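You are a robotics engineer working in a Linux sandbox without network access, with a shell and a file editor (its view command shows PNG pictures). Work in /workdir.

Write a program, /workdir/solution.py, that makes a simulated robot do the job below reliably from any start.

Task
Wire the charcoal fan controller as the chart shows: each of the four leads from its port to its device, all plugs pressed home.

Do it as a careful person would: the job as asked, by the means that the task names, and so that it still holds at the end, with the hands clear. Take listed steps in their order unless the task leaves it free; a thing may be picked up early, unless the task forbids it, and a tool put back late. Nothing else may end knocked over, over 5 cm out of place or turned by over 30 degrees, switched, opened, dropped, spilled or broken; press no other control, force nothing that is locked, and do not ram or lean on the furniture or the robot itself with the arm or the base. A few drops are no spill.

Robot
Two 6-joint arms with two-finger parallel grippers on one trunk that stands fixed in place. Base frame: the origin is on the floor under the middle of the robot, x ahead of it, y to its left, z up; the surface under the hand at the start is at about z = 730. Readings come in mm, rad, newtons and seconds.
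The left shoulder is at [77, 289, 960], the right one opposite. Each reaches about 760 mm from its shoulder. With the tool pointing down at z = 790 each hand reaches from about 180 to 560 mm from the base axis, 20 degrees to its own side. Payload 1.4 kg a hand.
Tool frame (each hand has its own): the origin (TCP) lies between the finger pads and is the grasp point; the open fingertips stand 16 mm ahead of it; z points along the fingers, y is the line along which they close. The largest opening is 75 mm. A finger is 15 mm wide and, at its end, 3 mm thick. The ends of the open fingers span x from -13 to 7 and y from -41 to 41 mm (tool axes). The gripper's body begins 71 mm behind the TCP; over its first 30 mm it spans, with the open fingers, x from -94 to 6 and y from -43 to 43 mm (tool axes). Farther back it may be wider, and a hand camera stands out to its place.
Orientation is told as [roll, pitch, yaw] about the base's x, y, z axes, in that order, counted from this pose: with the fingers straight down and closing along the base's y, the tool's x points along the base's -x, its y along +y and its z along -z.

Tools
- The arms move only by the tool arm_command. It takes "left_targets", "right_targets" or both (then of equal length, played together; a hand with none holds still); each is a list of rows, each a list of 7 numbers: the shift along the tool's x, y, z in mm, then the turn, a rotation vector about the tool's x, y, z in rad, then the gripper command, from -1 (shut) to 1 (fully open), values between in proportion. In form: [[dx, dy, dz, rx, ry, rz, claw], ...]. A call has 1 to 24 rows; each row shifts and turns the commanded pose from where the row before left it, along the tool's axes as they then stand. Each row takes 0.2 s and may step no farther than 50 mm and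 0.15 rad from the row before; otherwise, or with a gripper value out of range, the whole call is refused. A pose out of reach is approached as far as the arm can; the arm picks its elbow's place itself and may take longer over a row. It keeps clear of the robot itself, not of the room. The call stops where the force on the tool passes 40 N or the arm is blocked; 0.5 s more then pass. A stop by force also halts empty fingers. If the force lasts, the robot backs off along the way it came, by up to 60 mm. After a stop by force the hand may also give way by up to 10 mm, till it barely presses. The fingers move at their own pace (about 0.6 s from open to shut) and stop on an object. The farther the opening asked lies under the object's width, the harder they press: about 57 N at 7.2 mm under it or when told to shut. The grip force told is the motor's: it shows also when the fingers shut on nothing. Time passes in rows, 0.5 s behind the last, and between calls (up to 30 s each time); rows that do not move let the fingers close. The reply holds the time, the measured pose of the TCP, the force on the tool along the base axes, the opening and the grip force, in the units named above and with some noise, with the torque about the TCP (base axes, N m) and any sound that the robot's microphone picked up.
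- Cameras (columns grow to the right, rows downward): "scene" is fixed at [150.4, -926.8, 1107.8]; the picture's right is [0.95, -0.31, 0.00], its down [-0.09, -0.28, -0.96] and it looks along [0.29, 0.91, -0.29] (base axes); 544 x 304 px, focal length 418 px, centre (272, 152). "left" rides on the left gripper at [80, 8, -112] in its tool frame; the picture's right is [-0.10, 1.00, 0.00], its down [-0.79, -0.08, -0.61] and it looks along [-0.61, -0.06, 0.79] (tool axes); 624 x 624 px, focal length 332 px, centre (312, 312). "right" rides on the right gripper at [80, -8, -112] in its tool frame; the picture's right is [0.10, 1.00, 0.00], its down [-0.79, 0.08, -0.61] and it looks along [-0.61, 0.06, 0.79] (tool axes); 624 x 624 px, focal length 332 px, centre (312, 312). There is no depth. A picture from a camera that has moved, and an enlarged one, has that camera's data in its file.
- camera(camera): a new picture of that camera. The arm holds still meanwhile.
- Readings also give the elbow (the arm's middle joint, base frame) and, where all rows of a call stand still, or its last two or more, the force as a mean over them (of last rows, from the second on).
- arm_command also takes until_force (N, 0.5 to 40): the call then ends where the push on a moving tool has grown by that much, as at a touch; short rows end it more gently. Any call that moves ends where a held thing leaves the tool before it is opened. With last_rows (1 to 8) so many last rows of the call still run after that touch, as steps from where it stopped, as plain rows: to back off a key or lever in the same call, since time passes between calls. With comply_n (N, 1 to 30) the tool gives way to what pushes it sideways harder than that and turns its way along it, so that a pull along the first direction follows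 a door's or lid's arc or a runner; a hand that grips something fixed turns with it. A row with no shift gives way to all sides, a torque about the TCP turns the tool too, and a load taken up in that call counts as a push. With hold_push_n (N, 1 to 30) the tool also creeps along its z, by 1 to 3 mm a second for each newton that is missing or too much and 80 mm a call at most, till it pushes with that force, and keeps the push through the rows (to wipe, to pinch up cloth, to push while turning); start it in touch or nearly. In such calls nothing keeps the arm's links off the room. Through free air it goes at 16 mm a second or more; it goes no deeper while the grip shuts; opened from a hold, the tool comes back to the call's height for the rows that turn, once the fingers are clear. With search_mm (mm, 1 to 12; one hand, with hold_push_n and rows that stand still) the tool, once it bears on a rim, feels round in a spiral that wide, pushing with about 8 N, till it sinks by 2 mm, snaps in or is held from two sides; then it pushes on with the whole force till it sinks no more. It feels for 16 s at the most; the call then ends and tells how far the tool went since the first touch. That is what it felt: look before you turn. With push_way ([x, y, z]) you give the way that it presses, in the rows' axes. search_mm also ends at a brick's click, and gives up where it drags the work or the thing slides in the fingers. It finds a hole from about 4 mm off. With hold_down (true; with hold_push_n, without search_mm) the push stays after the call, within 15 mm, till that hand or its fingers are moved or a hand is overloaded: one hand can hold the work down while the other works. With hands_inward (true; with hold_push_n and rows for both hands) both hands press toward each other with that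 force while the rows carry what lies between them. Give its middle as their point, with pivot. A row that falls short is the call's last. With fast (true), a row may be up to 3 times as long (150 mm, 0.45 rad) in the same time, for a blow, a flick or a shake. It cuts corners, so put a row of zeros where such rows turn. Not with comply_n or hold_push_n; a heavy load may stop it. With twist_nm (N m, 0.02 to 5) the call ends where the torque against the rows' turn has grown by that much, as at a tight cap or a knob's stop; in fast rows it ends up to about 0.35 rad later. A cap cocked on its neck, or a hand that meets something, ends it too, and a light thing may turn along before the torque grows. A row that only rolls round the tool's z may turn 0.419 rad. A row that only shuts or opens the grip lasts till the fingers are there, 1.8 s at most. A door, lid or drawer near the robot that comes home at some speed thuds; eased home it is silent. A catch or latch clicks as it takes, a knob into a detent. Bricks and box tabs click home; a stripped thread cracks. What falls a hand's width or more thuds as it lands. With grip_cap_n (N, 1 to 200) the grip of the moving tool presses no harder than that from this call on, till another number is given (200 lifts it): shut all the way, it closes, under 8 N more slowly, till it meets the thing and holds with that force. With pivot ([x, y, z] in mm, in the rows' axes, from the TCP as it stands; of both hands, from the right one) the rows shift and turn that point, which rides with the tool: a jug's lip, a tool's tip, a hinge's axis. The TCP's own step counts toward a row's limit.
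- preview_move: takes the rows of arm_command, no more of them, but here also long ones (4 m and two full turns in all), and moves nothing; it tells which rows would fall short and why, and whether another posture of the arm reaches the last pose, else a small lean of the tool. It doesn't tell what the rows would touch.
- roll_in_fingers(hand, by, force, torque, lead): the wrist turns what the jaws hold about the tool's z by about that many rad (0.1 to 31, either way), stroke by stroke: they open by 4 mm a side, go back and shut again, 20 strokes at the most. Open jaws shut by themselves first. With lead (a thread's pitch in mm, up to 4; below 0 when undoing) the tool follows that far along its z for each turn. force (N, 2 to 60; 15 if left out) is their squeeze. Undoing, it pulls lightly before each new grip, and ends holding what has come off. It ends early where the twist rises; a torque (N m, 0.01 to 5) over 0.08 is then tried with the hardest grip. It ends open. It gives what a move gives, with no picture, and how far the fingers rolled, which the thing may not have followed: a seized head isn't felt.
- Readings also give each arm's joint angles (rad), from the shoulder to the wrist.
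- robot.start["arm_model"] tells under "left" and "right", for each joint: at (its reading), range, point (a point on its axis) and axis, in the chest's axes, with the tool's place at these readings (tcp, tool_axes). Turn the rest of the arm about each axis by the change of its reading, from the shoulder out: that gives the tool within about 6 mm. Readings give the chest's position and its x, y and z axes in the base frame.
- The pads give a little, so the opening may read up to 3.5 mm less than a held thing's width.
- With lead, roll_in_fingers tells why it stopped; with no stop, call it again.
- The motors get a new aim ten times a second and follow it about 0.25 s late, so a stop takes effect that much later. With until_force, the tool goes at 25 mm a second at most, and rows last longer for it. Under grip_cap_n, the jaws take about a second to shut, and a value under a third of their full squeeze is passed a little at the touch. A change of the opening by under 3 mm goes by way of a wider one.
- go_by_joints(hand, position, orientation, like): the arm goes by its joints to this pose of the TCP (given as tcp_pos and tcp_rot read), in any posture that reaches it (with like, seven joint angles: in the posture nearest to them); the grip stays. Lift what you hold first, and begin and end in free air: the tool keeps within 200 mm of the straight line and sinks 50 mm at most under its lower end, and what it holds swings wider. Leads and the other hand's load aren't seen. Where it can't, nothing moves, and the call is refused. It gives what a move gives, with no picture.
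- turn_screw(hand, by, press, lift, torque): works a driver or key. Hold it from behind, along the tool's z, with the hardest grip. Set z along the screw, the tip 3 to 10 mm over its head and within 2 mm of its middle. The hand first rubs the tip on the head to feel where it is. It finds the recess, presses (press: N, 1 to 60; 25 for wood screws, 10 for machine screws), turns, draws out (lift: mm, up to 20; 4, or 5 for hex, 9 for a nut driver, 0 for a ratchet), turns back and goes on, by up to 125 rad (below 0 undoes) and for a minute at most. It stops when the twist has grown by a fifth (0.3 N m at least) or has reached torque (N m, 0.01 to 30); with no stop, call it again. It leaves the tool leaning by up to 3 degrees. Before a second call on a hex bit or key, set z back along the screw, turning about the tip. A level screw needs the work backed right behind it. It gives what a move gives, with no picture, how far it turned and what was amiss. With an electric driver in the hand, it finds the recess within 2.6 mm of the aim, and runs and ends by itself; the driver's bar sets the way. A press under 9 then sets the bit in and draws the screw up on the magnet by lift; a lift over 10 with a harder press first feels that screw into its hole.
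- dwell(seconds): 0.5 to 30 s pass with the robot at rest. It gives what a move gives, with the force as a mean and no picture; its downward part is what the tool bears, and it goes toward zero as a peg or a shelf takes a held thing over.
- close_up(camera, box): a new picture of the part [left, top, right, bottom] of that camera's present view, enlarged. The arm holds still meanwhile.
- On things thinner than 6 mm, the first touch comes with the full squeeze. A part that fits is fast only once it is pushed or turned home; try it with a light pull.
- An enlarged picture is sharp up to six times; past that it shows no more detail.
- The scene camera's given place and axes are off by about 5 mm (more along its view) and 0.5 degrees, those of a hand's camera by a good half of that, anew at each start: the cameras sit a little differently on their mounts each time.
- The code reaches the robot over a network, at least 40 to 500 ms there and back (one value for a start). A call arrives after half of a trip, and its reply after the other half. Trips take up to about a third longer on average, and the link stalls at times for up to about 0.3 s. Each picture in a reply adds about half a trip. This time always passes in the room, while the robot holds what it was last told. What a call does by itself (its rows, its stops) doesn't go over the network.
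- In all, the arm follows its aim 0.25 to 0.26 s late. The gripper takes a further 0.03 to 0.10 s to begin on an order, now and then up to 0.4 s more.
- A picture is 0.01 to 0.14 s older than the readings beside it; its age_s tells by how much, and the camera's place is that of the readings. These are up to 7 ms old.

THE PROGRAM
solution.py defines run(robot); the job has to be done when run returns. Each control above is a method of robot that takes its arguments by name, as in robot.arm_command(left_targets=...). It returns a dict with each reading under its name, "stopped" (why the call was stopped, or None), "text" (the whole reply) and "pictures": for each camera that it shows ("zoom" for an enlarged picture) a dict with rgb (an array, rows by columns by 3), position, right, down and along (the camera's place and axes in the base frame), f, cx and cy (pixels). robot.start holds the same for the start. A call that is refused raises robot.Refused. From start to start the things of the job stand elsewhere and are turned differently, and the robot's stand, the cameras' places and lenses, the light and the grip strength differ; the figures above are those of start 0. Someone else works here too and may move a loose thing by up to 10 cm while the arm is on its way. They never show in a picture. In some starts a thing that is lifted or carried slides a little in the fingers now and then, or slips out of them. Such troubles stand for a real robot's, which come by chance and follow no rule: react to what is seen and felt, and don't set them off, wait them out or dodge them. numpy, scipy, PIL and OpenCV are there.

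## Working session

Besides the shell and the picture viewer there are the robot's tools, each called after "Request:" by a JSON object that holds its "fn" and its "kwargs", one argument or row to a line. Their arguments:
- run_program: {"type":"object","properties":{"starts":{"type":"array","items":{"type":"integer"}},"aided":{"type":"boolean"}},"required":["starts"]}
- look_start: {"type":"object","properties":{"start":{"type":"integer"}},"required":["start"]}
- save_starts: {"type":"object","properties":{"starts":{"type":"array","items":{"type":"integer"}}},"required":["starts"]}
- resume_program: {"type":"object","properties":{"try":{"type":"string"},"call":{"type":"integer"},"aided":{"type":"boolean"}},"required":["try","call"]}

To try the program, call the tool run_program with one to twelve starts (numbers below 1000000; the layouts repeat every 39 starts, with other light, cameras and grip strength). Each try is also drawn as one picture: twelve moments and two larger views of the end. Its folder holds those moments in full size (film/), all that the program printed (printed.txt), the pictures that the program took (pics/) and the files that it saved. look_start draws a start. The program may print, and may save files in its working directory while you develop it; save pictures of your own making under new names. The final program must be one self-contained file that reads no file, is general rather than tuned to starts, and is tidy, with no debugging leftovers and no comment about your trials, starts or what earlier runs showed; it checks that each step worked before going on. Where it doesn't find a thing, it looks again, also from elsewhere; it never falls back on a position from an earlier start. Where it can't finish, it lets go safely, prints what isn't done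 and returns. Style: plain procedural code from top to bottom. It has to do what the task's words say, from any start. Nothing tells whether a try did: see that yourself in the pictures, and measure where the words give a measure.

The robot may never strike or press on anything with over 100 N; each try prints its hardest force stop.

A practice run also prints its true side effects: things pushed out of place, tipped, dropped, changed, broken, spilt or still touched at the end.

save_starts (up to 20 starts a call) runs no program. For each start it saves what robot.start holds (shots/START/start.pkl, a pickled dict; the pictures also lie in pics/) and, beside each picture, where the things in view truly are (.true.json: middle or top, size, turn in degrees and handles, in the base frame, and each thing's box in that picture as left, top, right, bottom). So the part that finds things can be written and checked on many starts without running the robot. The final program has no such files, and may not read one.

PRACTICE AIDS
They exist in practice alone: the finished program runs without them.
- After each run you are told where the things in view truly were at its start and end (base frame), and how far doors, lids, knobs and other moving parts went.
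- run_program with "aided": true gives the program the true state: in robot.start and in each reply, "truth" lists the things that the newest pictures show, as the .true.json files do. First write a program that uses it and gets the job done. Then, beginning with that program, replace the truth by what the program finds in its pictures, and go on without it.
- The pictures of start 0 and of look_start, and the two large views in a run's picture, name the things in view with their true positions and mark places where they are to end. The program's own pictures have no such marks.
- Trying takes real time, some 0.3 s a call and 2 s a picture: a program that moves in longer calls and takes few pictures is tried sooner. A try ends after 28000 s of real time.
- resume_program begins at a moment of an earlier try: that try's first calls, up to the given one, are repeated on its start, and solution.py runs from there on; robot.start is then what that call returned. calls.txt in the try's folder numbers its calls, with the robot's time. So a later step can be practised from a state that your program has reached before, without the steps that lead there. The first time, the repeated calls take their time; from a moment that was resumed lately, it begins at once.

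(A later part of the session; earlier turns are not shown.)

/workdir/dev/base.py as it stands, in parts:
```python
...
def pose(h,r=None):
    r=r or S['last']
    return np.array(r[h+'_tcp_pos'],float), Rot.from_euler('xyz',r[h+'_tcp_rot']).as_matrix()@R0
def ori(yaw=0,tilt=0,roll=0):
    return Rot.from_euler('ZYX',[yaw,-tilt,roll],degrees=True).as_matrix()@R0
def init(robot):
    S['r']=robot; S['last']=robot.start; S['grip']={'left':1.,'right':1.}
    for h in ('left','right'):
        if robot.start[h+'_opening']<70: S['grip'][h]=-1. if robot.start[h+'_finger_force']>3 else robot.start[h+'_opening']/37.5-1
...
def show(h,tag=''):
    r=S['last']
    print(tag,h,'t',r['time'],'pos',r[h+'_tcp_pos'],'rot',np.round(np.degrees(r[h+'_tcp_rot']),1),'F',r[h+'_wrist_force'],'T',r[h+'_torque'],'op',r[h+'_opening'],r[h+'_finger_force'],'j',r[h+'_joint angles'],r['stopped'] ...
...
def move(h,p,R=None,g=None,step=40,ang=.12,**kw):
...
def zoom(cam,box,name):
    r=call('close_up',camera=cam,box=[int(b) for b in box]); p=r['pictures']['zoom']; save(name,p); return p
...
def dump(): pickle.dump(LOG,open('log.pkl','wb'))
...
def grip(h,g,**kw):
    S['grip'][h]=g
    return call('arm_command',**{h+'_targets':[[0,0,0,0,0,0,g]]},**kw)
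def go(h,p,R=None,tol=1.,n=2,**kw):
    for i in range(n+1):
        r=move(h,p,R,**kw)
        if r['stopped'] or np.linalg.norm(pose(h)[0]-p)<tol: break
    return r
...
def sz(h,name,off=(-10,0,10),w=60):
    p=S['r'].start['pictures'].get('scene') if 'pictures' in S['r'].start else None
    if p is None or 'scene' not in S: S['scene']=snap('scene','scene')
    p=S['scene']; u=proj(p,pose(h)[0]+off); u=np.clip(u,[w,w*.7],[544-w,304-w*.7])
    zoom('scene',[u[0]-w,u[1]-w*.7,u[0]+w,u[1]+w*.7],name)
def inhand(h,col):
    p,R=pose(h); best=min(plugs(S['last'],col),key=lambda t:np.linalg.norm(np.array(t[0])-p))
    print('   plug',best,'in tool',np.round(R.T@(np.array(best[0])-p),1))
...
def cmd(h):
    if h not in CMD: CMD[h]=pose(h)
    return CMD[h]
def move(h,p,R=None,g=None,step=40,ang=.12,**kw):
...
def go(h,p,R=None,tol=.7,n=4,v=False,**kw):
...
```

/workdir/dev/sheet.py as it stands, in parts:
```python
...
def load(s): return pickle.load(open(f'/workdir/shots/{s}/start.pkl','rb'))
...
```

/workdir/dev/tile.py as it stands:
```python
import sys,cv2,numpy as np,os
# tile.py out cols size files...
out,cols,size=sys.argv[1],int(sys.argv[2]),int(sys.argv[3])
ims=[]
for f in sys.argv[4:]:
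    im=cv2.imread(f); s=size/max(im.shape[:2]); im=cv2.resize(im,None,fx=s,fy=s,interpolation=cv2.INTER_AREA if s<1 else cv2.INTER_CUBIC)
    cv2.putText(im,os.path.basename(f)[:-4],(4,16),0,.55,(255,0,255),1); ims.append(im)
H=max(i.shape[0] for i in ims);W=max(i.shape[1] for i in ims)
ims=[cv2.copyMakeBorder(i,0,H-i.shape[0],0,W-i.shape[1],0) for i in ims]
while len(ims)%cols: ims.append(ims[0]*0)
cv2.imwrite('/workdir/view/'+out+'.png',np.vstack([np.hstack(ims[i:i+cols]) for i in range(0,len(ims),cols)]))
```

Request:
{"fn": "run_program", "kwargs": {
  "starts": [0],
  "aided": true
}}

```text
start 0: the program ran to its end; ended at 32 s after 36 calls; force stops 0; side effects: fc red lead a is still touched; picture: runs/009_start0/film.png
truly, at the start (base frame, mm): red lead middle [381.0, -383.0, 732.0]; red plug middle [531.0, -392.0, 736.0], turned -103.0 degrees; red plug middle [520.0, -439.0, 736.0], turned -103.0 degrees; black lead middle [347.0, 397.0, 732.0]; black plug middle [498.0, 410.0, 736.0], turned -117.0 degrees; black plug middle [476.0, 367.0, 736.0], turned -117.0 degrees; yellow lead middle [408.0, -264.0, 732.0]; yellow plug middle [532.0, -176.0, 736.0], turned -82.0 degrees; yellow plug middle [538.0, -224.0, 736.0], turned -82.0 degrees; blue lead middle [380.0, 288.0, 732.0]; blue plug middle [524.0, 323.0, 736.0], turned -86.0 degrees; blue plug middle [527.0, 275.0, 736.0], turned -86.0 degrees; wiring chart middle [702.0, -148.0, 863.0], turned -92.0 degrees
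truly, at the end (base frame, mm): red lead middle [332.0, -303.0, 767.0]; red plug middle [348.0, -146.0, 802.0], turned -77.0 degrees; red plug middle [514.0, -439.0, 736.0], turned -111.0 degrees; black lead middle [347.0, 397.0, 732.0]; black plug middle [498.0, 410.0, 736.0], turned -117.0 degrees; black plug middle [476.0, 367.0, 736.0], turned -117.0 degrees; yellow lead middle [408.0, -264.0, 732.0]; yellow plug middle [532.0, -176.0, 736.0], turned -82.0 degrees; yellow plug middle [538.0, -224.0, 736.0], turned -82.0 degrees; blue lead middle [380.0, 288.0, 732.0]; blue plug middle [524.0, 323.0, 736.0], turned -86.0 degrees; blue plug middle [527.0, 275.0, 736.0], turned -86.0 degrees; wiring chart middle [702.0, -148.0, 863.0], turned -92.0 degrees; table caddy middle [392.0, 705.0, 761.0], turned -90.0 degrees
1.4 14.4 j [-0.183, 0.826, 0.0, 1.646, 0.274, 1.595, 0.04] 
   plug ([532.0, -389.0, 736.0], -106.0, 91) in tool [-10.3   1.5  14.6]
   plug ([517.0, -388.0, 791.0], -106.0, 91) in tool [-10.    1.   14.3]
 right t 14.7 pos [344.0, -198.3, 804.0] rot [-0.3 10.1 89.1] F [-0.5, -0.3, -0.4] T [0.07, -0.02, -0.01] op 11.4 14.5 j [0.55, 0.49, 0.0, 2.004, 0.738, 1.723, -0.998] 
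    e [-2.4  2.5  2.1] [ 0.9  0.3 -0.1]
    e [-0.7 -0.8  1.6] [ 0.8  0.5 -0.2]
    e [-0.9 -0.7  1.6] [ 0.8  0.5 -0.2]
    e [-0.6 -0.6  1.4] [ 0.8  0.4 -0.2]
 right t 20.2 pos [338.5, -151.2, 783.7] rot [-0.3 10.9 90.1] F [-0.2, 1.4, -2.4] T [0.0, -0.05, 0.01] op 11.8 7.1 j [0.679, 0.616, 0.0, 1.899, 0.742, 1.723, -0.885] 
   plug ([341.0, -143.0, 767.0], -2.0, 55) in tool [-11.2  -2.4  14.9]
 right t 21.1 pos [343.1, -143.5, 782.8] rot [-0.9 10.5 90. ] F [-2.0, -2.7, 1.2] T [0.01, -0.05, -0.01] op 11.8 7.4 j [0.686, 0.634, 0.0, 1.869, 0.744, 1.723, -0.878] 
   plug ([346.0, -136.0, 766.0], -2.0, 56) in tool [-10.4  -2.7  15.2]
 right t 22.1 pos [340.8, -142.7, 788.0] rot [-0.2 11.2 89.9] F [-1.3, -3.1, 0.2] T [-0.01, -0.02, -0.01] op 11.8 6.1 j [0.693, 0.634, 0.0, 1.85, 0.782, 1.723, -0.866] 
   plug ([343.0, -136.0, 771.0], -2.0, 55) in tool [-9.9 -2.1 15.4]
 right t 23.1 pos [339.2, -141.9, 788.8] rot [ 0.3 11.  89.9] F [-1.4, -2.1, -1.9] T [-0.05, 0.01, 0.03] op 11.8 7.2 j [0.695, 0.632, 0.0, 1.847, 0.792, 1.716, -0.864] 
   plug ([342.0, -136.0, 772.0], -2.0, 54) in tool [-9.  -2.9 15.4]
 right t 24.0 pos [339.1, -136.0, 794.1] rot [ 0.2  6.  89.6] F [0.1, -1.1, -0.3] T [-0.16, -0.03, -0.04] op 11.8 7.2 j [0.677, 0.576, 0.0, 1.887, 0.747, 1.651, -0.885] 
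   plug ([341.0, -131.0, 776.0], 8.0, 39) in tool [-6.9 -1.9 17.5]
 right t 25.1 pos [338.7, -133.5, 795.8] rot [ 0.  -0.5 89.2] F [2.3, 0.5, -1.0] T [-0.12, -0.03, -0.02] op 11.8 6.9 j [0.642, 0.51, 0.0, 1.957, 0.67, 1.564, -0.915] 
   plug ([340.0, -129.0, 777.0], 11.0, 32) in tool [-4.3 -1.2 18.8]
 right t 26.4 pos [337.8, -126.3, 795.0] rot [ 0.4 -5.8 89.4] F [2.8, 1.3, -1.5] T [-0.11, 0.02, -0.02] op 11.4 6.0 j [0.623, 0.478, 0.0, 1.998, 0.611, 1.485, -0.935] 
   plug ([339.0, -124.0, 775.0], 11.0, 18) in tool [-0.3 -1.3 20.1]
 right t 27.4 pos [337.5, -125.9, 794.8] rot [ 0.3 -6.  89.4] F [0.6, -1.6, -0.6] T [-0.04, -0.03, 0.0] op 11.4 6.3 j [0.623, 0.476, 0.0, 2.002, 0.606, 1.485, -0.934] 
   plug ([339.0, -124.0, 775.0], 11.0, 18) in tool [ 0.2 -1.6 19.9]
   plug ([348.0, -146.0, 802.0], -77.0, 23) in tool [-2.9  1.7 20.5]
```

```bash
cd /workdir/runs/009_start0; head -9 printed.txt|cut -c1-200; python3 ../../dev/tile.py t 4 480 a0.png own0.png a1.png b1.png b4.png b6.png a2.png end.png
```

```text
 right t 4.2 pos [515.2, -386.0, 790.1] rot [ -0.4 -21.8 -13. ] F [-3.8, 0.6, 1.5] T [-0.04, 0.01, -0.04] op 33.4 0.0 j [-0.183, 0.733, 0.0, 1.602, 0.426, 1.593, 0.042] 
    e [-4.4  0.1 -7.5] [0.5 0.7 0.2]
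    e [ 0.3 -0.4  0.1] [0.5 0.5 0.2]
 right t 5.8 pos [516.9, -387.0, 754.5] rot [ -0.4 -22.6 -13. ] F [0.7, 0.7, 1.2] T [0.0, 0.01, -0.03] op 33.4 0.1 j [-0.183, 0.805, 0.0, 1.641, 0.302, 1.595, 0.04] 
touch right t 7.3 pos [516.8, -387.1, 745.5] rot [ -0.5 -22.7 -13. ] F [0.8, 0.0, 1.7] T [0.01, 0.02, 0.01] op 33.4 0.0 j [-0.183, 0.826, 0.0, 1.646, 0.274, 1.595, 0.04] stopped in row 1 (right hand):
grip right t 9.5 pos [516.9, -386.9, 745.5] rot [ -0.4 -22.7 -13. ] F [0.6, 0.5, 1.0] T [0.05, 0.02, 0.01] op 11.4 14.4 j [-0.183, 0.826, 0.0, 1.646, 0.274, 1.595, 0.04] 
   plug ([532.0, -389.0, 736.0], -106.0, 91) in tool [-10.3   1.5  14.6]
   plug ([517.0, -388.0, 791.0], -106.0, 91) in tool [-10.    1.   14.3]
 right t 14.7 pos [344.0, -198.3, 804.0] rot [-0.3 10.1 89.1] F [-0.5, -0.3, -0.4] T [0.07, -0.02, -0.01] op 11.4 14.5 j [0.55, 0.49, 0.0, 2.004, 0.738, 1.723, -0.998] 
```

View /workdir/view/t.png

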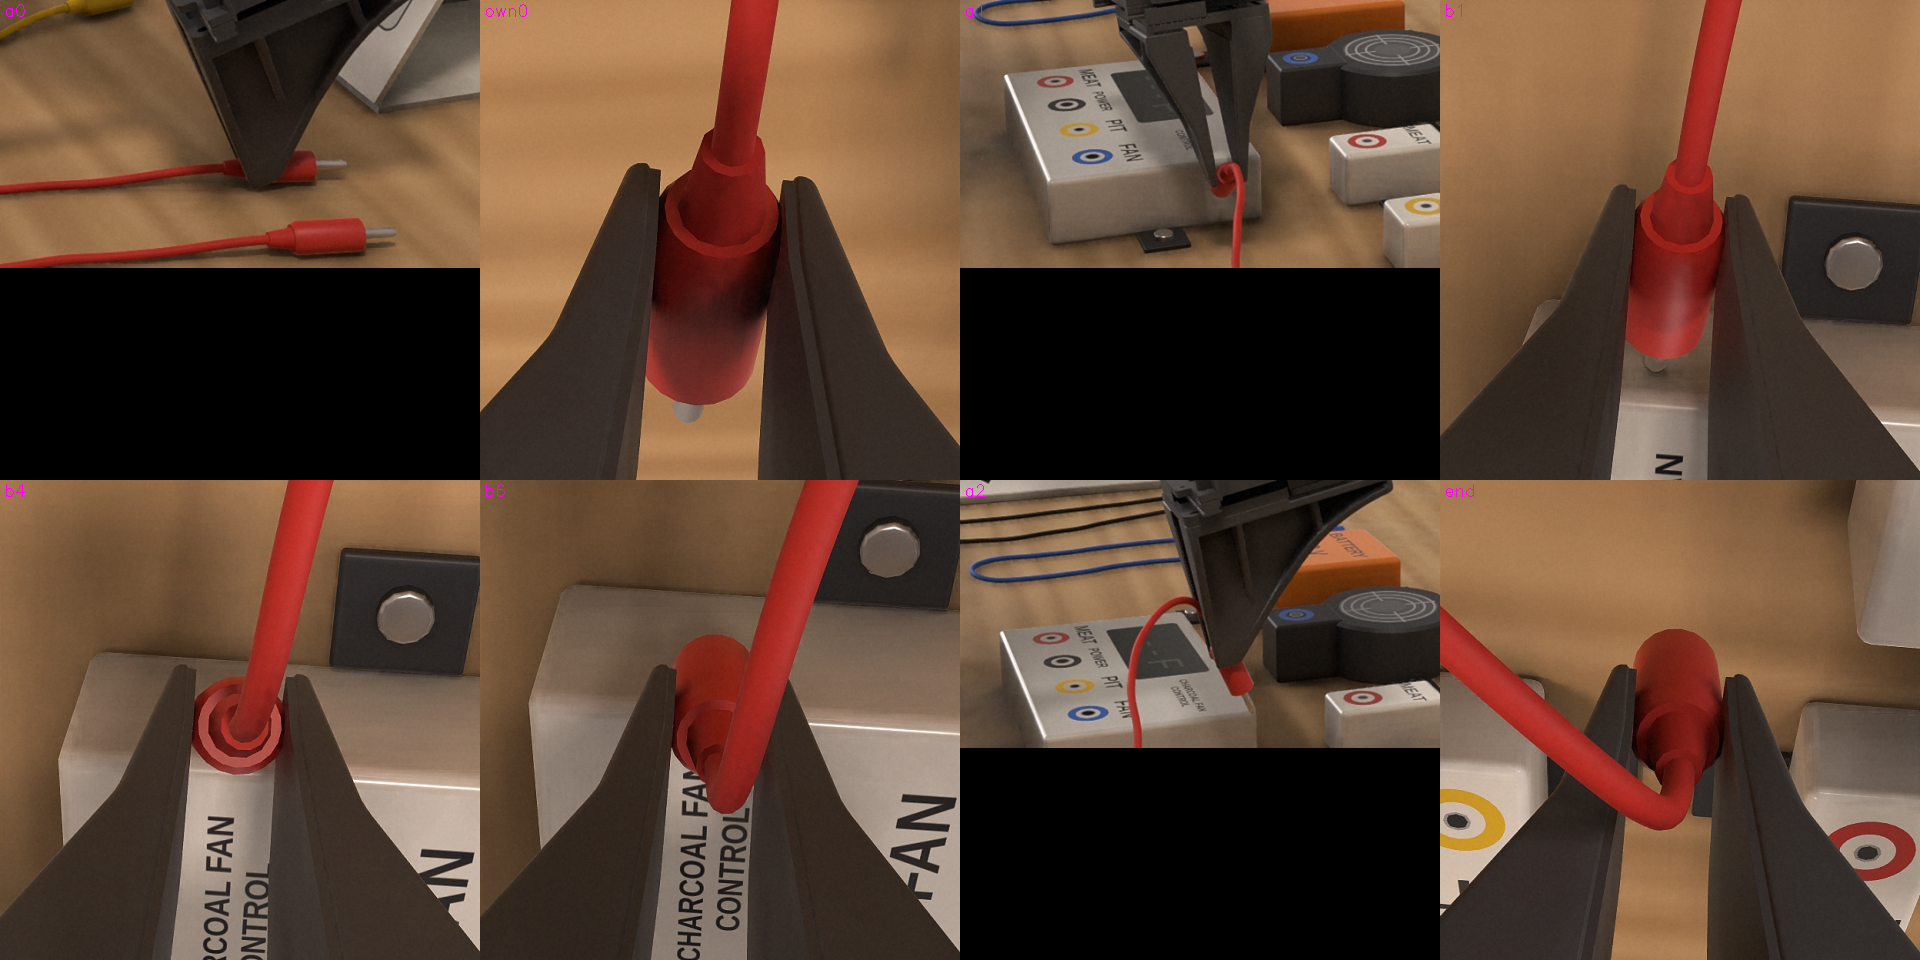

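```bash
cd /workdir; tail -8 runs/009_start0/calls.txt; cat > dev/e7.py <<'E'
def run(robot):
    init(robot)
    h='right'
    for i in range(4):
        move(h,cmd(h)[0]+[0,5,0]); show(h)
        zoom(h,[240,190,384,334],f'b{i}'); inhand(h,'red')
    move(h,cmd(h)[0]+[0,-15,10])
    go(h,[338,-150,830],ori(0,10),n=0)
    sz(h,'a2',w=45); inhand(h,'red')
    zoom(h,[240,190,384,334],f'end')
    dump()
E
cat dev/base.py dev/e7.py > solution.py
```

```text
29 26.4 s arm_command
30 26.5 s close_up
31 27.4 s arm_command
32 27.4 s close_up
33 28.3 s arm_command
34 31.8 s arm_command
35 31.8 s close_up
36 32.0 s close_up
```

Request:
{"fn": "resume_program", "kwargs": {
  "try": "009_start0",
  "call": 32,
  "aided": true
}}

```text
start 0: the program ran to its end; ended at 36 s after 13 calls; force stops 0; side effects: fc red lead a is still touched; fc red lead is still touched; picture: runs/010_start0/film.png
truly, at the start (base frame, mm): red lead middle [381.0, -383.0, 732.0]; red plug middle [531.0, -392.0, 736.0], turned -103.0 degrees; red plug middle [520.0, -439.0, 736.0], turned -103.0 degrees; black lead middle [347.0, 397.0, 732.0]; black plug middle [498.0, 410.0, 736.0], turned -117.0 degrees; black plug middle [476.0, 367.0, 736.0], turned -117.0 degrees; yellow lead middle [408.0, -264.0, 732.0]; yellow plug middle [532.0, -176.0, 736.0], turned -82.0 degrees; yellow plug middle [538.0, -224.0, 736.0], turned -82.0 degrees; blue lead middle [380.0, 288.0, 732.0]; blue plug middle [524.0, 323.0, 736.0], turned -86.0 degrees; blue plug middle [527.0, 275.0, 736.0], turned -86.0 degrees; wiring chart middle [702.0, -148.0, 863.0], turned -92.0 degrees
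truly, at the end (base frame, mm): red lead middle [346.0, -277.0, 774.0]; red plug middle [341.0, -131.0, 808.0], turned -75.0 degrees; red plug middle [512.0, -440.0, 736.0], turned -124.0 degrees; black lead middle [347.0, 397.0, 732.0]; black plug middle [498.0, 410.0, 736.0], turned -117.0 degrees; black plug middle [476.0, 367.0, 736.0], turned -117.0 degrees; yellow lead middle [408.0, -264.0, 732.0]; yellow plug middle [532.0, -176.0, 736.0], turned -82.0 degrees; yellow plug middle [538.0, -224.0, 736.0], turned -82.0 degrees; blue lead middle [380.0, 288.0, 732.0]; blue plug middle [524.0, 323.0, 736.0], turned -86.0 degrees; blue plug middle [527.0, 275.0, 736.0], turned -86.0 degrees; wiring chart middle [702.0, -148.0, 863.0], turned -92.0 degrees; table caddy middle [392.0, 705.0, 761.0], turned -90.0 degrees
 right t 28.3 pos [337.4, -124.4, 795.3] rot [ 0.2 -5.9 89.3] F [-1.1, -5.3, 0.9] T [0.0, -0.02, 0.03] op 11.8 7.0 j [0.628, 0.476, 0.0, 2.0, 0.607, 1.487, -0.929] 
   plug ([339.0, -123.0, 775.0], 12.0, 15) in tool [ 0.7 -1.7 20.3]
 right t 29.3 pos [337.6, -114.4, 798.7] rot [ 0.  -6.7 89.7] F [-0.9, -3.7, 0.4] T [-0.08, -0.05, 0.04] op 11.8 6.9 j [0.648, 0.476, 0.0, 1.979, 0.614, 1.478, -0.915] 
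   plug ([339.0, -116.0, 778.0], 12.0, 5) in tool [ 4.  -1.4 20.4]
 right t 30.2 pos [338.0, -111.1, 798.8] rot [ 0.  -6.7 89.5] F [-1.8, -3.4, 0.8] T [-0.07, 0.02, 0.01] op 11.8 6.5 j [0.654, 0.485, 0.0, 1.967, 0.618, 1.478, -0.904] 
   plug ([339.0, -114.0, 778.0], 12.0, 12) in tool [ 5.3 -1.  20.3]
 right t 31.2 pos [337.9, -105.9, 799.2] rot [ 0.1 -6.7 89.5] F [-0.5, -2.8, 1.4] T [-0.05, 0.0, 0.04] op 11.8 6.4 j [0.665, 0.492, 0.0, 1.951, 0.625, 1.478, -0.894] 
   plug ([339.0, -111.0, 779.0], 12.0, 23) in tool [ 7.4 -1.2 19.5]
   plug ([341.0, -131.0, 808.0], -75.0, 16) in tool [ 4.9  1.7 20.6]
```

```bash
cd /workdir/runs/010_start0; python3 ../../dev/tile.py t 3 440 b0.png b1.png b2.png b3.png a2.png end.png; cat calls.txt | tail -15
```

```text
31 27.4 s arm_command
32 27.4 s close_up
33 28.3 s arm_command
34 28.4 s close_up
35 29.3 s arm_command
36 29.4 s close_up
37 30.2 s arm_command
38 30.3 s close_up
39 31.2 s arm_command
40 31.3 s close_up
41 32.1 s arm_command
42 35.5 s arm_command
43 35.6 s camera
44 35.8 s close_up
45 35.9 s close_up
```

View /workdir/view/t.png

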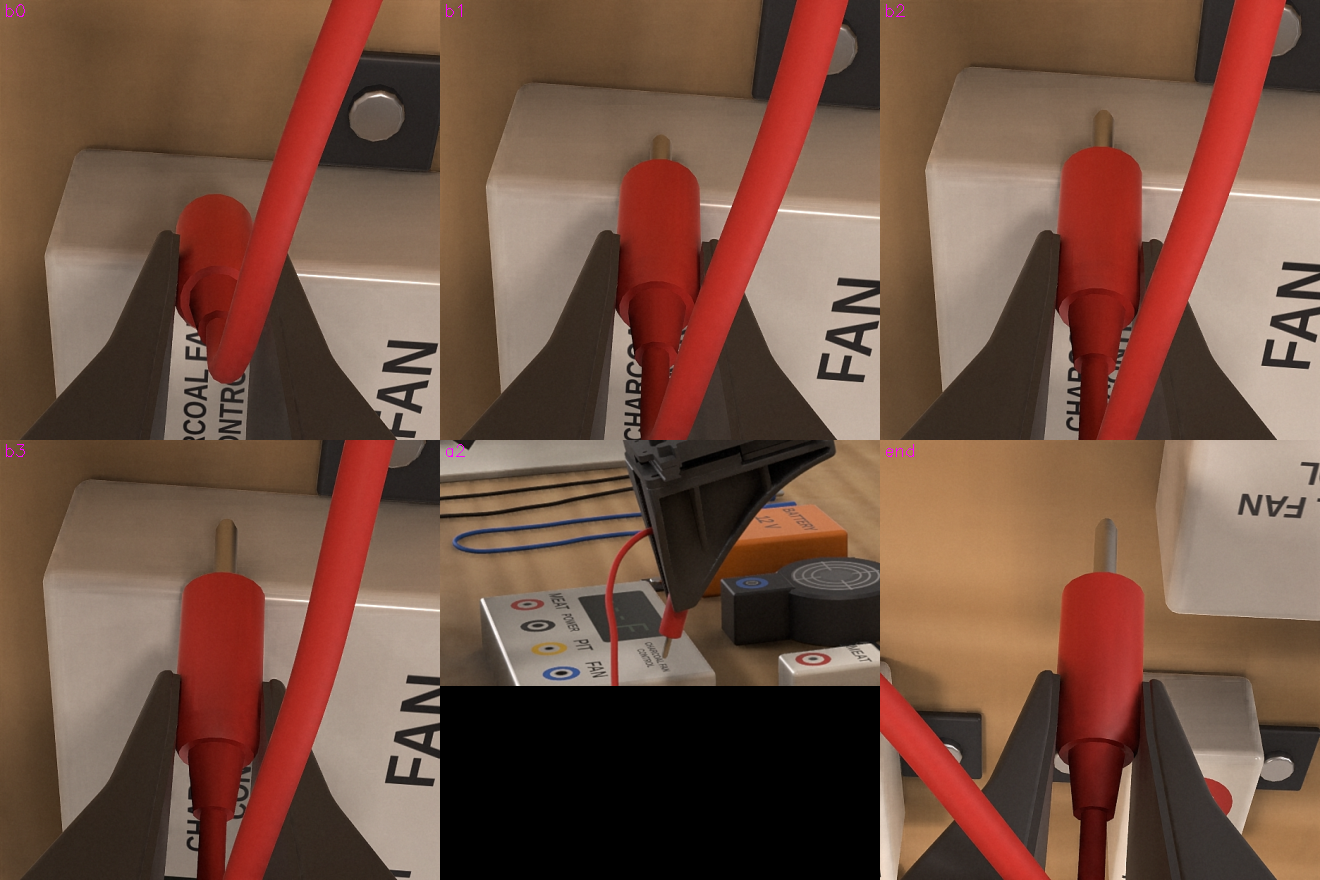

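```bash
cd /workdir; cat > dev/e8.py <<'E'
def run(robot):
    init(robot)
    h='right'
    grip(h,-1,grip_cap_n=200); show(h)
    R=ori(5,26,-4)
    for i,p in enumerate([[420,-88,830],[420,-88,815],[420,-100,815],[405,-88,815]]):
        go(h,p,R); show(h)
        zoom(h,[240,170,384,314],f'b{i}'); inhand(h,'red')
    dump()
E
cat dev/base.py dev/e8.py > solution.py
```

```text
(no output)
```

Request:
{"fn": "resume_program", "kwargs": {
  "try": "010_start0",
  "call": 45,
  "aided": true
}}

```text
start 0: the program ran to its end; ended at 50 s after 20 calls; force stops 0; side effects: fc red lead a is still touched; fc red lead is still touched; picture: runs/011_start0/film.png
truly, at the start (base frame, mm): red lead middle [381.0, -383.0, 732.0]; red plug middle [531.0, -392.0, 736.0], turned -103.0 degrees; red plug middle [520.0, -439.0, 736.0], turned -103.0 degrees; black lead middle [347.0, 397.0, 732.0]; black plug middle [498.0, 410.0, 736.0], turned -117.0 degrees; black plug middle [476.0, 367.0, 736.0], turned -117.0 degrees; yellow lead middle [408.0, -264.0, 732.0]; yellow plug middle [532.0, -176.0, 736.0], turned -82.0 degrees; yellow plug middle [538.0, -224.0, 736.0], turned -82.0 degrees; blue lead middle [380.0, 288.0, 732.0]; blue plug middle [524.0, 323.0, 736.0], turned -86.0 degrees; blue plug middle [527.0, 275.0, 736.0], turned -86.0 degrees; wiring chart middle [702.0, -148.0, 863.0], turned -92.0 degrees
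truly, at the end (base frame, mm): red lead middle [380.0, -237.0, 765.0]; red plug middle [410.0, -88.0, 795.0], turned -74.0 degrees; red plug middle [509.0, -435.0, 736.0], turned -141.0 degrees; black lead middle [347.0, 397.0, 732.0]; black plug middle [498.0, 410.0, 736.0], turned -117.0 degrees; black plug middle [476.0, 367.0, 736.0], turned -117.0 degrees; yellow lead middle [408.0, -264.0, 732.0]; yellow plug middle [532.0, -176.0, 736.0], turned -82.0 degrees; yellow plug middle [538.0, -224.0, 736.0], turned -82.0 degrees; blue lead middle [380.0, 288.0, 732.0]; blue plug middle [524.0, 323.0, 736.0], turned -86.0 degrees; blue plug middle [527.0, 275.0, 736.0], turned -86.0 degrees; wiring chart middle [702.0, -148.0, 863.0], turned -92.0 degrees; table caddy middle [392.0, 705.0, 761.0], turned -90.0 degrees
 right t 37.3 pos [341.0, -134.9, 828.8] rot [  3.6 -10.5   0.4] F [1.9, 1.1, -0.8] T [0.02, 0.02, 0.04] op 10.6 57.0 j [0.483, 0.332, 0.0, 2.053, 0.565, 1.599, 0.469] 
 right t 41.8 pos [421.5, -86.6, 829.6] rot [ -4.  -26.2   4.5] F [0.8, 0.2, 0.5] T [0.01, 0.01, 0.02] op 10.6 57.2 j [0.597, 0.51, 0.0, 1.813, 0.449, 1.854, 0.482] 
   plug ([426.0, -86.0, 811.0], -74.0, 4) in tool [ 4.1  1.6 18.6]
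 right t 46.0 pos [419.9, -88.3, 814.9] rot [ -3.8 -26.5   4.4] F [-1.3, -1.8, -0.7] T [0.06, -0.02, 0.01] op 10.6 57.1 j [0.595, 0.527, 0.0, 1.855, 0.384, 1.854, 0.482] 
   plug ([424.0, -88.0, 796.0], -74.0, 4) in tool [ 4.7  1.2 18.7]
 right t 48.5 pos [420.0, -100.4, 815.5] rot [ -4.6 -26.1   4.5] F [2.3, 1.4, -0.8] T [0.03, 0.01, -0.01] op 10.6 57.1 j [0.572, 0.513, 0.0, 1.874, 0.384, 1.852, 0.461] 
   plug ([424.0, -99.0, 797.0], -74.0, 5) in tool [ 4.5  2.6 18.3]
 right t 50.2 pos [405.1, -87.9, 814.4] rot [ -4.2 -25.8   4.9] F [0.8, 1.0, -0.4] T [-0.02, 0.0, 0.01] op 10.6 56.8 j [0.618, 0.499, 0.0, 1.901, 0.384, 1.859, 0.497] 
   plug ([410.0, -88.0, 795.0], -74.0, 4) in tool [ 4.1  0.9 19.6]
```

```bash
cd /workdir/runs/011_start0; python3 ../../dev/tile.py t 2 624 b0.png b1.png b2.png b3.png; cat calls.txt | tail -3
```

```text
63 49.5 s arm_command
64 50.2 s arm_command
65 50.3 s close_up
```

View /workdir/view/t.png

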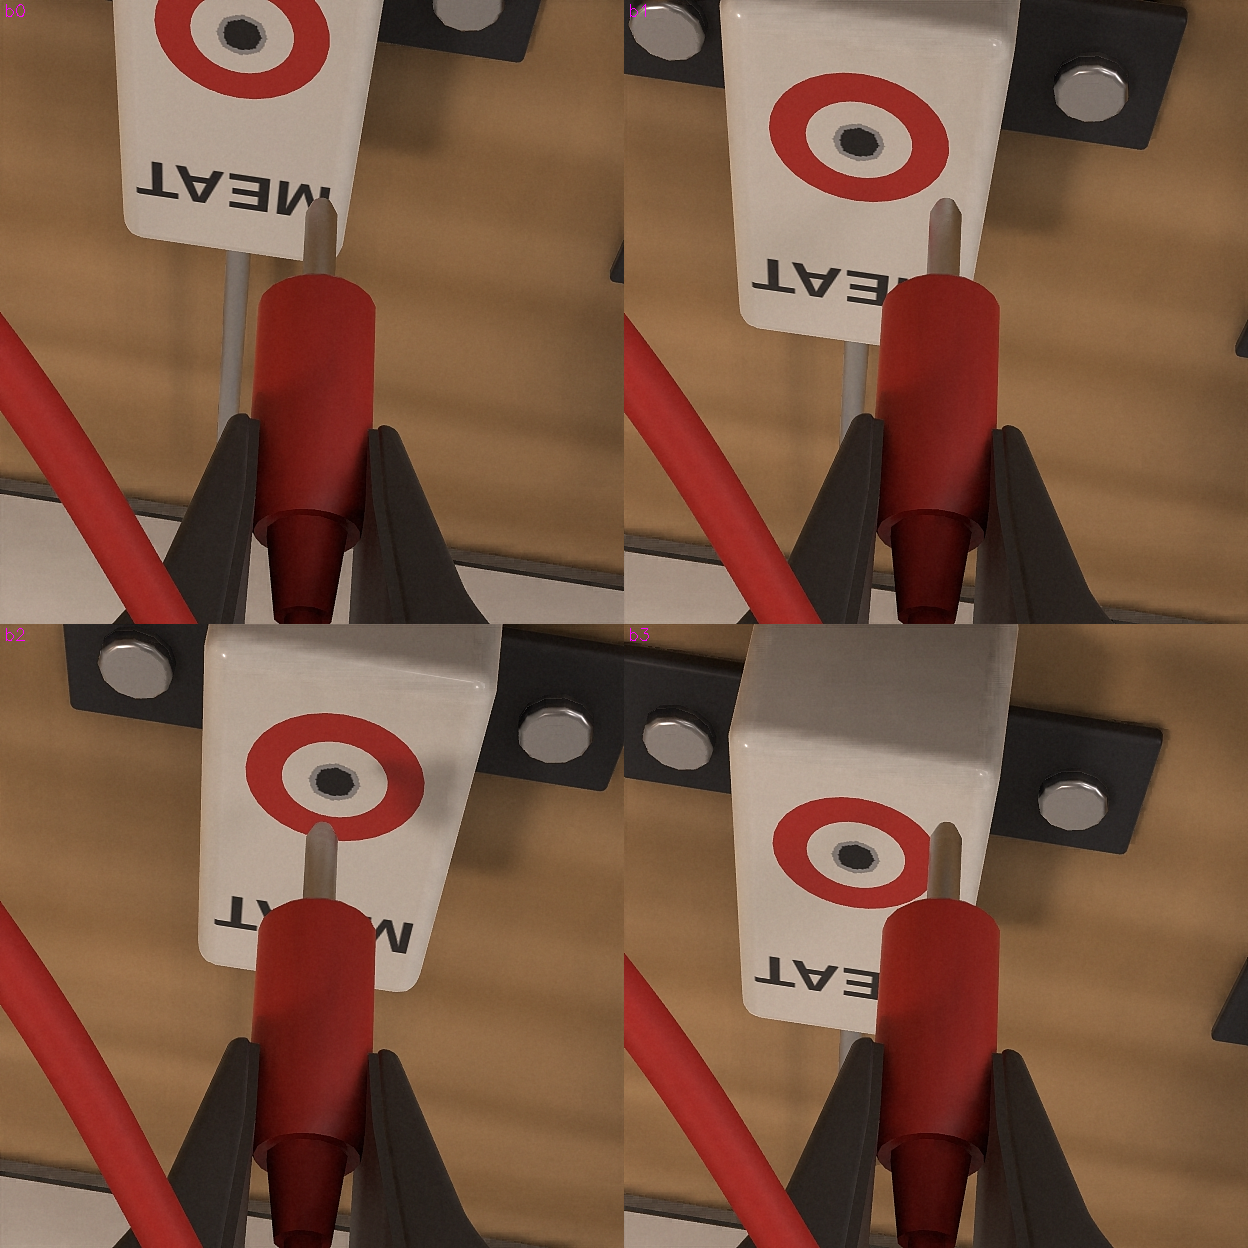

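```bash
cd /workdir/runs/011_start0; cat > /workdir/dev/t1.py <<'E'
import pickle,numpy as np,sys
sys.path.insert(0,'/workdir/dev')
from base import *
def ray(p,u):
    v=p['along']+p['right']*(u[0]-p['cx'])/p['f']+p['down']*(u[1]-p['cy'])/p['f']; return p['position'],v/np.linalg.norm(v)
def tri(rs):
    A=sum(np.eye(3)-np.outer(v,v) for o,v in rs); b=sum((np.eye(3)-np.outer(v,v))@o for o,v in rs); P=np.linalg.solve(A,b)
    return P.round(1),[round(float(np.linalg.norm(np.cross(P-o,v))),2) for o,v in rs]
D=[pickle.load(open(f'b{i}.pkl','rb')) for i in range(4)]
U=[(241,35),(234,142),(334,158),(232,233)]
P,res=tri([ray(d[0],u) for d,u in zip(D,U)]); print(P,res)
for (p,r),w in zip(D,[176,180,178,166]):
    z=(P-p['position'])@p['along']; print(z,w*z/p['f'],p['f'])
p,r=D[2]; T,R=pose('right',r)
for name,u,w in [('tip',(322,201),None),('front',(317,305),117),('rear',(307,535),122)]:
    o,v=ray(p,u)
    for z in (130,140,150,160):
        X=o+v*z/(v@p['along']); print(name,z,(R.T@(X-T)).round(1),X.round(1), w and w*z/p['f'])
E
python3 /workdir/dev/t1.py
```

```text
[ 429.6 -101.9  753.7] [0.6, 0.39, 0.96, 1.14]
177.06018000000003 21.69492598162072 1436.4
172.11281999999997 21.568022556390975 1436.4
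172.9987 21.438156920077972 1436.4
185.28718 21.413026928432192 1436.4
tip 130 [30.5 -1.3 14.6] [ 399.3 -104.5  789.1] None
tip 140 [26.7 -0.9 24.3] [ 406.9 -104.2  782.1] None
tip 150 [22.9 -0.4 34. ] [ 414.6 -104.   775. ] None
tip 160 [19.1  0.  43.7] [ 422.3 -103.7  768. ] None
front 130 [23.  -1.   8.9] [ 403.4 -103.4  797.5] 10.588972431077693
front 140 [18.6 -0.6 18.1] [ 411.4 -103.1  791.1] 11.403508771929824
front 150 [14.3 -0.1 27.3] [ 419.4 -102.7  784.7] 12.218045112781954
front 160 [ 9.9  0.4 36.6] [ 427.4 -102.4  778.4] 13.032581453634084
rear 130 [ 6.5 -0.3 -3.8] [ 412.5 -101.   816.1] 11.041492620439989
rear 140 [0.9 0.2 4.4] [ 421.1 -100.4  811.1] 11.890838206627679
rear 150 [-4.8  0.7 12.7] [429.8 -99.9 806.2] 12.74018379281537
rear 160 [-10.4   1.3  20.9] [438.5 -99.4 801.3] 13.589529379003062
```

```bash
cd /workdir; cat > dev/e9.py <<'E'
def run(robot):
    init(robot)
    h='right'
    R=ori(5,27,-2)
    go(h,[428.9,-98.5,810],R); show(h)
    go(h,[428.9,-98.5,803],R,v=True); show(h)
    zoom(h,[240,170,384,314],'b0'); inhand(h,'red')
    for i in range(7):
        r=move(h,cmd(h)[0]+[0,0,-3]); show(h); print(r['text'].split('chest axes')[-1][60:])
        zoom(h,[240,170,384,314],f'b{i+1}'); inhand(h,'red')
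    dump()
E
cat dev/base.py dev/e9.py > solution.py
```

```text
(no output)
```

Request:
{"fn": "resume_program", "kwargs": {
  "try": "011_start0",
  "call": 65,
  "aided": true
}}

```text
start 0: the program ran to its end; ended at 65 s after 25 calls; force stops 0; side effects: fc red lead a is still touched; fc red lead is still touched; picture: runs/012_start0/film.png
truly, at the start (base frame, mm): red lead middle [381.0, -383.0, 732.0]; red plug middle [531.0, -392.0, 736.0], turned -103.0 degrees; red plug middle [520.0, -439.0, 736.0], turned -103.0 degrees; black lead middle [347.0, 397.0, 732.0]; black plug middle [498.0, 410.0, 736.0], turned -117.0 degrees; black plug middle [476.0, 367.0, 736.0], turned -117.0 degrees; yellow lead middle [408.0, -264.0, 732.0]; yellow plug middle [532.0, -176.0, 736.0], turned -82.0 degrees; yellow plug middle [538.0, -224.0, 736.0], turned -82.0 degrees; blue lead middle [380.0, 288.0, 732.0]; blue plug middle [524.0, 323.0, 736.0], turned -86.0 degrees; blue plug middle [527.0, 275.0, 736.0], turned -86.0 degrees; wiring chart middle [702.0, -148.0, 863.0], turned -92.0 degrees
truly, at the end (base frame, mm): red lead middle [387.0, -240.0, 760.0]; red plug middle [435.0, -96.0, 785.0], turned -73.0 degrees; red plug middle [510.0, -434.0, 736.0], turned -141.0 degrees; black lead middle [347.0, 397.0, 732.0]; black plug middle [498.0, 410.0, 736.0], turned -117.0 degrees; black plug middle [476.0, 367.0, 736.0], turned -117.0 degrees; yellow lead middle [408.0, -264.0, 732.0]; yellow plug middle [532.0, -176.0, 736.0], turned -82.0 degrees; yellow plug middle [538.0, -224.0, 736.0], turned -82.0 degrees; blue lead middle [380.0, 288.0, 732.0]; blue plug middle [524.0, 323.0, 736.0], turned -86.0 degrees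; blue plug middle [527.0, 275.0, 736.0], turned -86.0 degrees; wiring chart middle [702.0, -148.0, 863.0], turned -92.0 degrees; table caddy middle [392.0, 705.0, 761.0], turned -90.0 degrees
 right t 54.4 pos [428.7, -99.0, 808.7] rot [ -2.  -28.2   4.4] F [-0.7, 0.9, 0.8] T [0.04, 0.01, 0.0] op 10.6 57.1 j [0.555, 0.517, 0.0, 1.915, 0.281, 1.822, 0.431] 
    e [ 0.6  0.3 -5.7] [-0.1  1.2  0.5]
    e [-0.1  0.2 -3.9] [-0.1  1.2  0.6]
    e [-0.8 -0.5 -1.1] [-0.2  1.3  0.5]
    e [-1.1 -0.7 -1. ] [-0.2  1.3  0.5]
 right t 58.3 pos [429.4, -98.5, 802.5] rot [ -1.9 -28.4   4.4] F [1.1, 0.2, 0.9] T [-0.01, 0.07, 0.0] op 10.6 57.4 j [0.555, 0.531, 0.0, 1.922, 0.257, 1.822, 0.431] 
   plug ([434.0, -96.0, 785.0], -73.0, 3) in tool [ 4.1  2.7 17.6]
 right t 59.3 pos [429.3, -98.4, 802.3] rot [ -1.9 -28.4   4.4] F [-0.8, -0.4, 4.0] T [-0.05, 0.06, -0.04] op 10.6 57.2 j [0.555, 0.531, 0.0, 1.922, 0.255, 1.822, 0.431] 

   plug ([434.0, -96.0, 785.0], -73.0, 3) in tool [ 3.9  2.6 17.5]
 right t 60.2 pos [429.3, -98.3, 802.1] rot [ -1.9 -28.4   4.4] F [-0.9, -0.5, 5.9] T [-0.07, 0.1, -0.01] op 10.6 57.3 j [0.555, 0.531, 0.0, 1.922, 0.255, 1.822, 0.431] 

   plug ([434.0, -96.0, 785.0], -73.0, 3) in tool [ 3.9  2.5 17.3]
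 right t 61.2 pos [429.4, -98.2, 802.1] rot [ -1.8 -28.5   4.4] F [-2.9, -1.7, 7.8] T [-0.04, 0.1, -0.06] op 10.6 56.9 j [0.555, 0.532, 0.0, 1.923, 0.253, 1.822, 0.431] 

   plug ([434.0, -96.0, 785.0], -73.0, 3) in tool [ 4.   2.4 17.2]
 right t 62.1 pos [429.2, -97.8, 801.9] rot [ -1.8 -28.5   4.4] F [-3.4, -1.1, 10.9] T [-0.06, 0.14, -0.04] op 10.6 57.1 j [0.557, 0.532, 0.0, 1.923, 0.25, 1.822, 0.431] 

   plug ([434.0, -96.0, 785.0], -73.0, 3) in tool [ 3.7  2.  17.2]
 right t 63.1 pos [429.5, -98.0, 801.7] rot [ -1.9 -28.6   4.5] F [-4.2, -0.8, 12.4] T [-0.12, 0.17, -0.01] op 10.6 57.2 j [0.557, 0.532, 0.0, 1.925, 0.248, 1.822, 0.429] 

   plug ([434.0, -96.0, 785.0], -73.0, 3) in tool [ 3.9  2.2 16.8]
 right t 64.0 pos [429.6, -98.4, 801.5] rot [ -2.  -28.6   4.6] F [-5.4, -2.0, 12.7] T [-0.03, 0.09, -0.01] op 10.6 56.9 j [0.557, 0.532, 0.0, 1.925, 0.246, 1.824, 0.429] 

   plug ([435.0, -96.0, 785.0], -73.0, 3) in tool [ 3.   2.6 17.1]
 right t 65.0 pos [429.6, -98.0, 801.4] rot [ -2.  -28.7   4.7] F [-6.6, -2.0, 13.9] T [-0.09, 0.17, -0.04] op 10.6 56.9 j [0.557, 0.534, 0.0, 1.925, 0.246, 1.824, 0.428] 

   plug ([435.0, -96.0, 785.0], -73.0, 3) in tool [ 3.   2.1 17. ]
```

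```bash
cd /workdir/runs/012_start0; python3 ../../dev/tile.py t 4 400 b?.png; cat calls.txt | tail -18
```

```text
73 56.8 s arm_command
74 57.5 s arm_command
75 58.3 s arm_command
76 58.4 s close_up
77 59.3 s arm_command
78 59.4 s close_up
79 60.2 s arm_command
80 60.3 s close_up
81 61.2 s arm_command
82 61.3 s close_up
83 62.1 s arm_command
84 62.2 s close_up
85 63.1 s arm_command
86 63.2 s close_up
87 64.0 s arm_command
88 64.1 s close_up
89 65.0 s arm_command
90 65.1 s close_up
```

View /workdir/view/t.png

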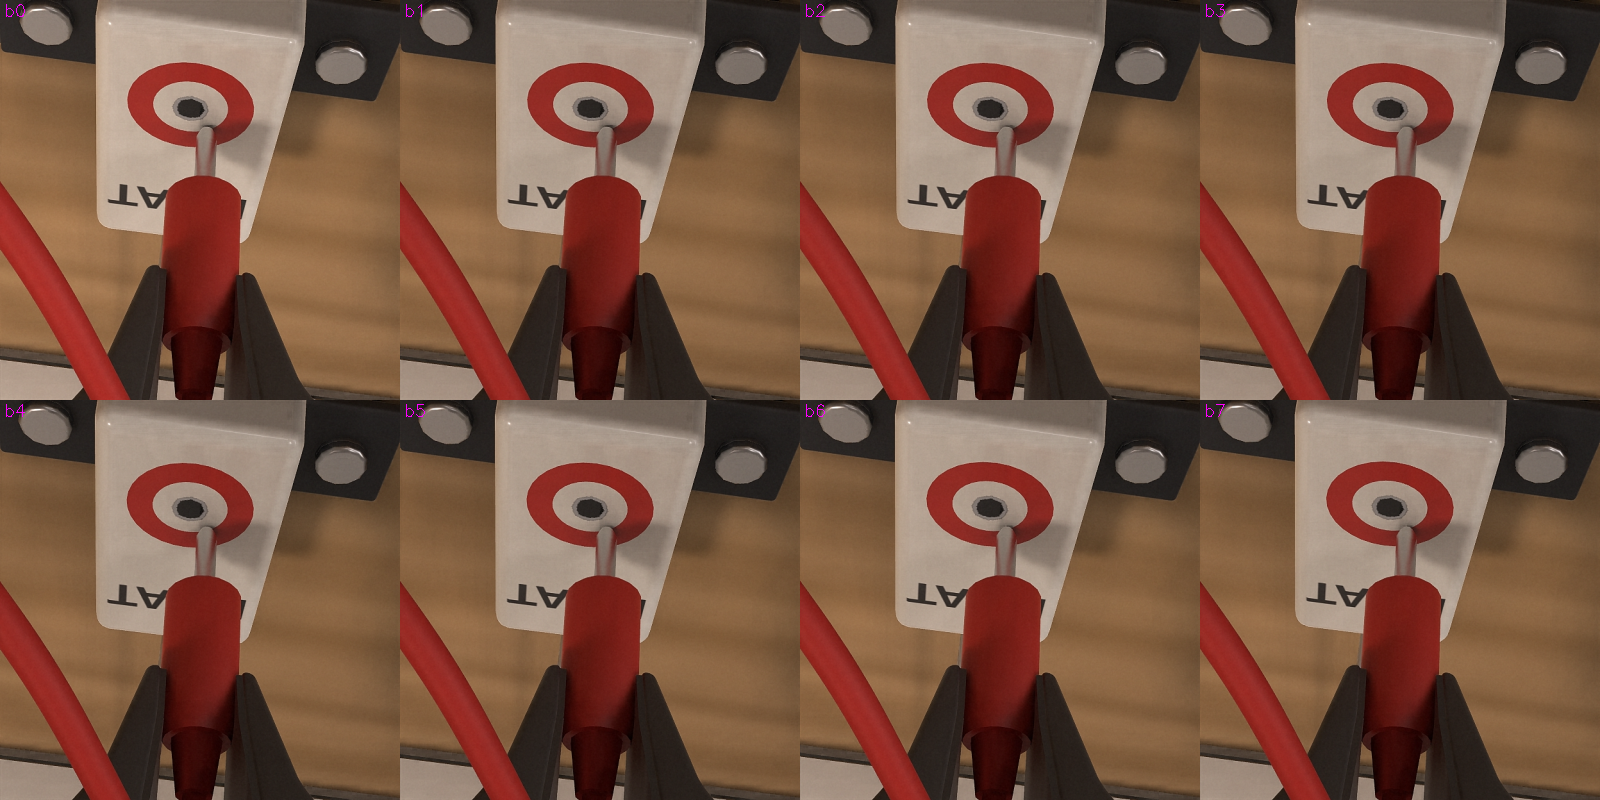

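```bash
cd /workdir; cat >> dev/base.py <<'E'
def ray(p,u):
    v=p['along']+p['right']*(u[0]-p['cx'])/p['f']+p['down']*(u[1]-p['cy'])/p['f']; return p['position'],v/np.linalg.norm(v)
def hit(p,u,z):
    o,v=ray(p,u); return o+v*(z-o[2])/v[2]
E
cat > dev/e10.py <<'E'
def redring(p):
    im=p['rgb'].astype(float); m=((im[...,0]>1.9*im[...,1])&(im[...,0]>60)).astype(np.uint8); m[265:]=0
    n,l,st,c=cv2.connectedComponentsWithStats(m); k=1+np.argmax(st[1:,4])
    pts=cv2.convexHull(np.argwhere(l==k)[:,::-1].astype(np.int32)); return cv2.fitEllipse(pts)
def run(robot):
    init(robot)
    h='right'
    p=zoom(h,[240,170,384,314],'a'); e=redring(p); print(e)
    T,R=pose(h)
    o,v=ray(p,(321,204)); tip=o+v*160/(v@p['along']); tip_t=R.T@(tip-T); print(tip,tip_t)
    zs=tip[2]
    move(h,cmd(h)[0]+[0,0,10]); show(h)
    for i in range(8):
        p=zoom(h,[240,170,384,314],'a'); T,R=pose(h); tip=T+R@tip_t
        e=hit(p,redring(p)[0],zs)+[0,0,3]-tip; print('err',e.round(2))
        if np.linalg.norm(e[:2])<.4: break
        move(h,cmd(h)[0]+e)
    for i in range(11):
        r=move(h,cmd(h)[0]+[0,0,-4]); show(h); print(r['text'].split('chest axes')[-1][60:])
        zoom(h,[240,170,384,314],f'b{i:02d}'); inhand(h,'red')
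    dump()
E
cat dev/base.py dev/e10.py > solution.py
```

```text
(no output)
```

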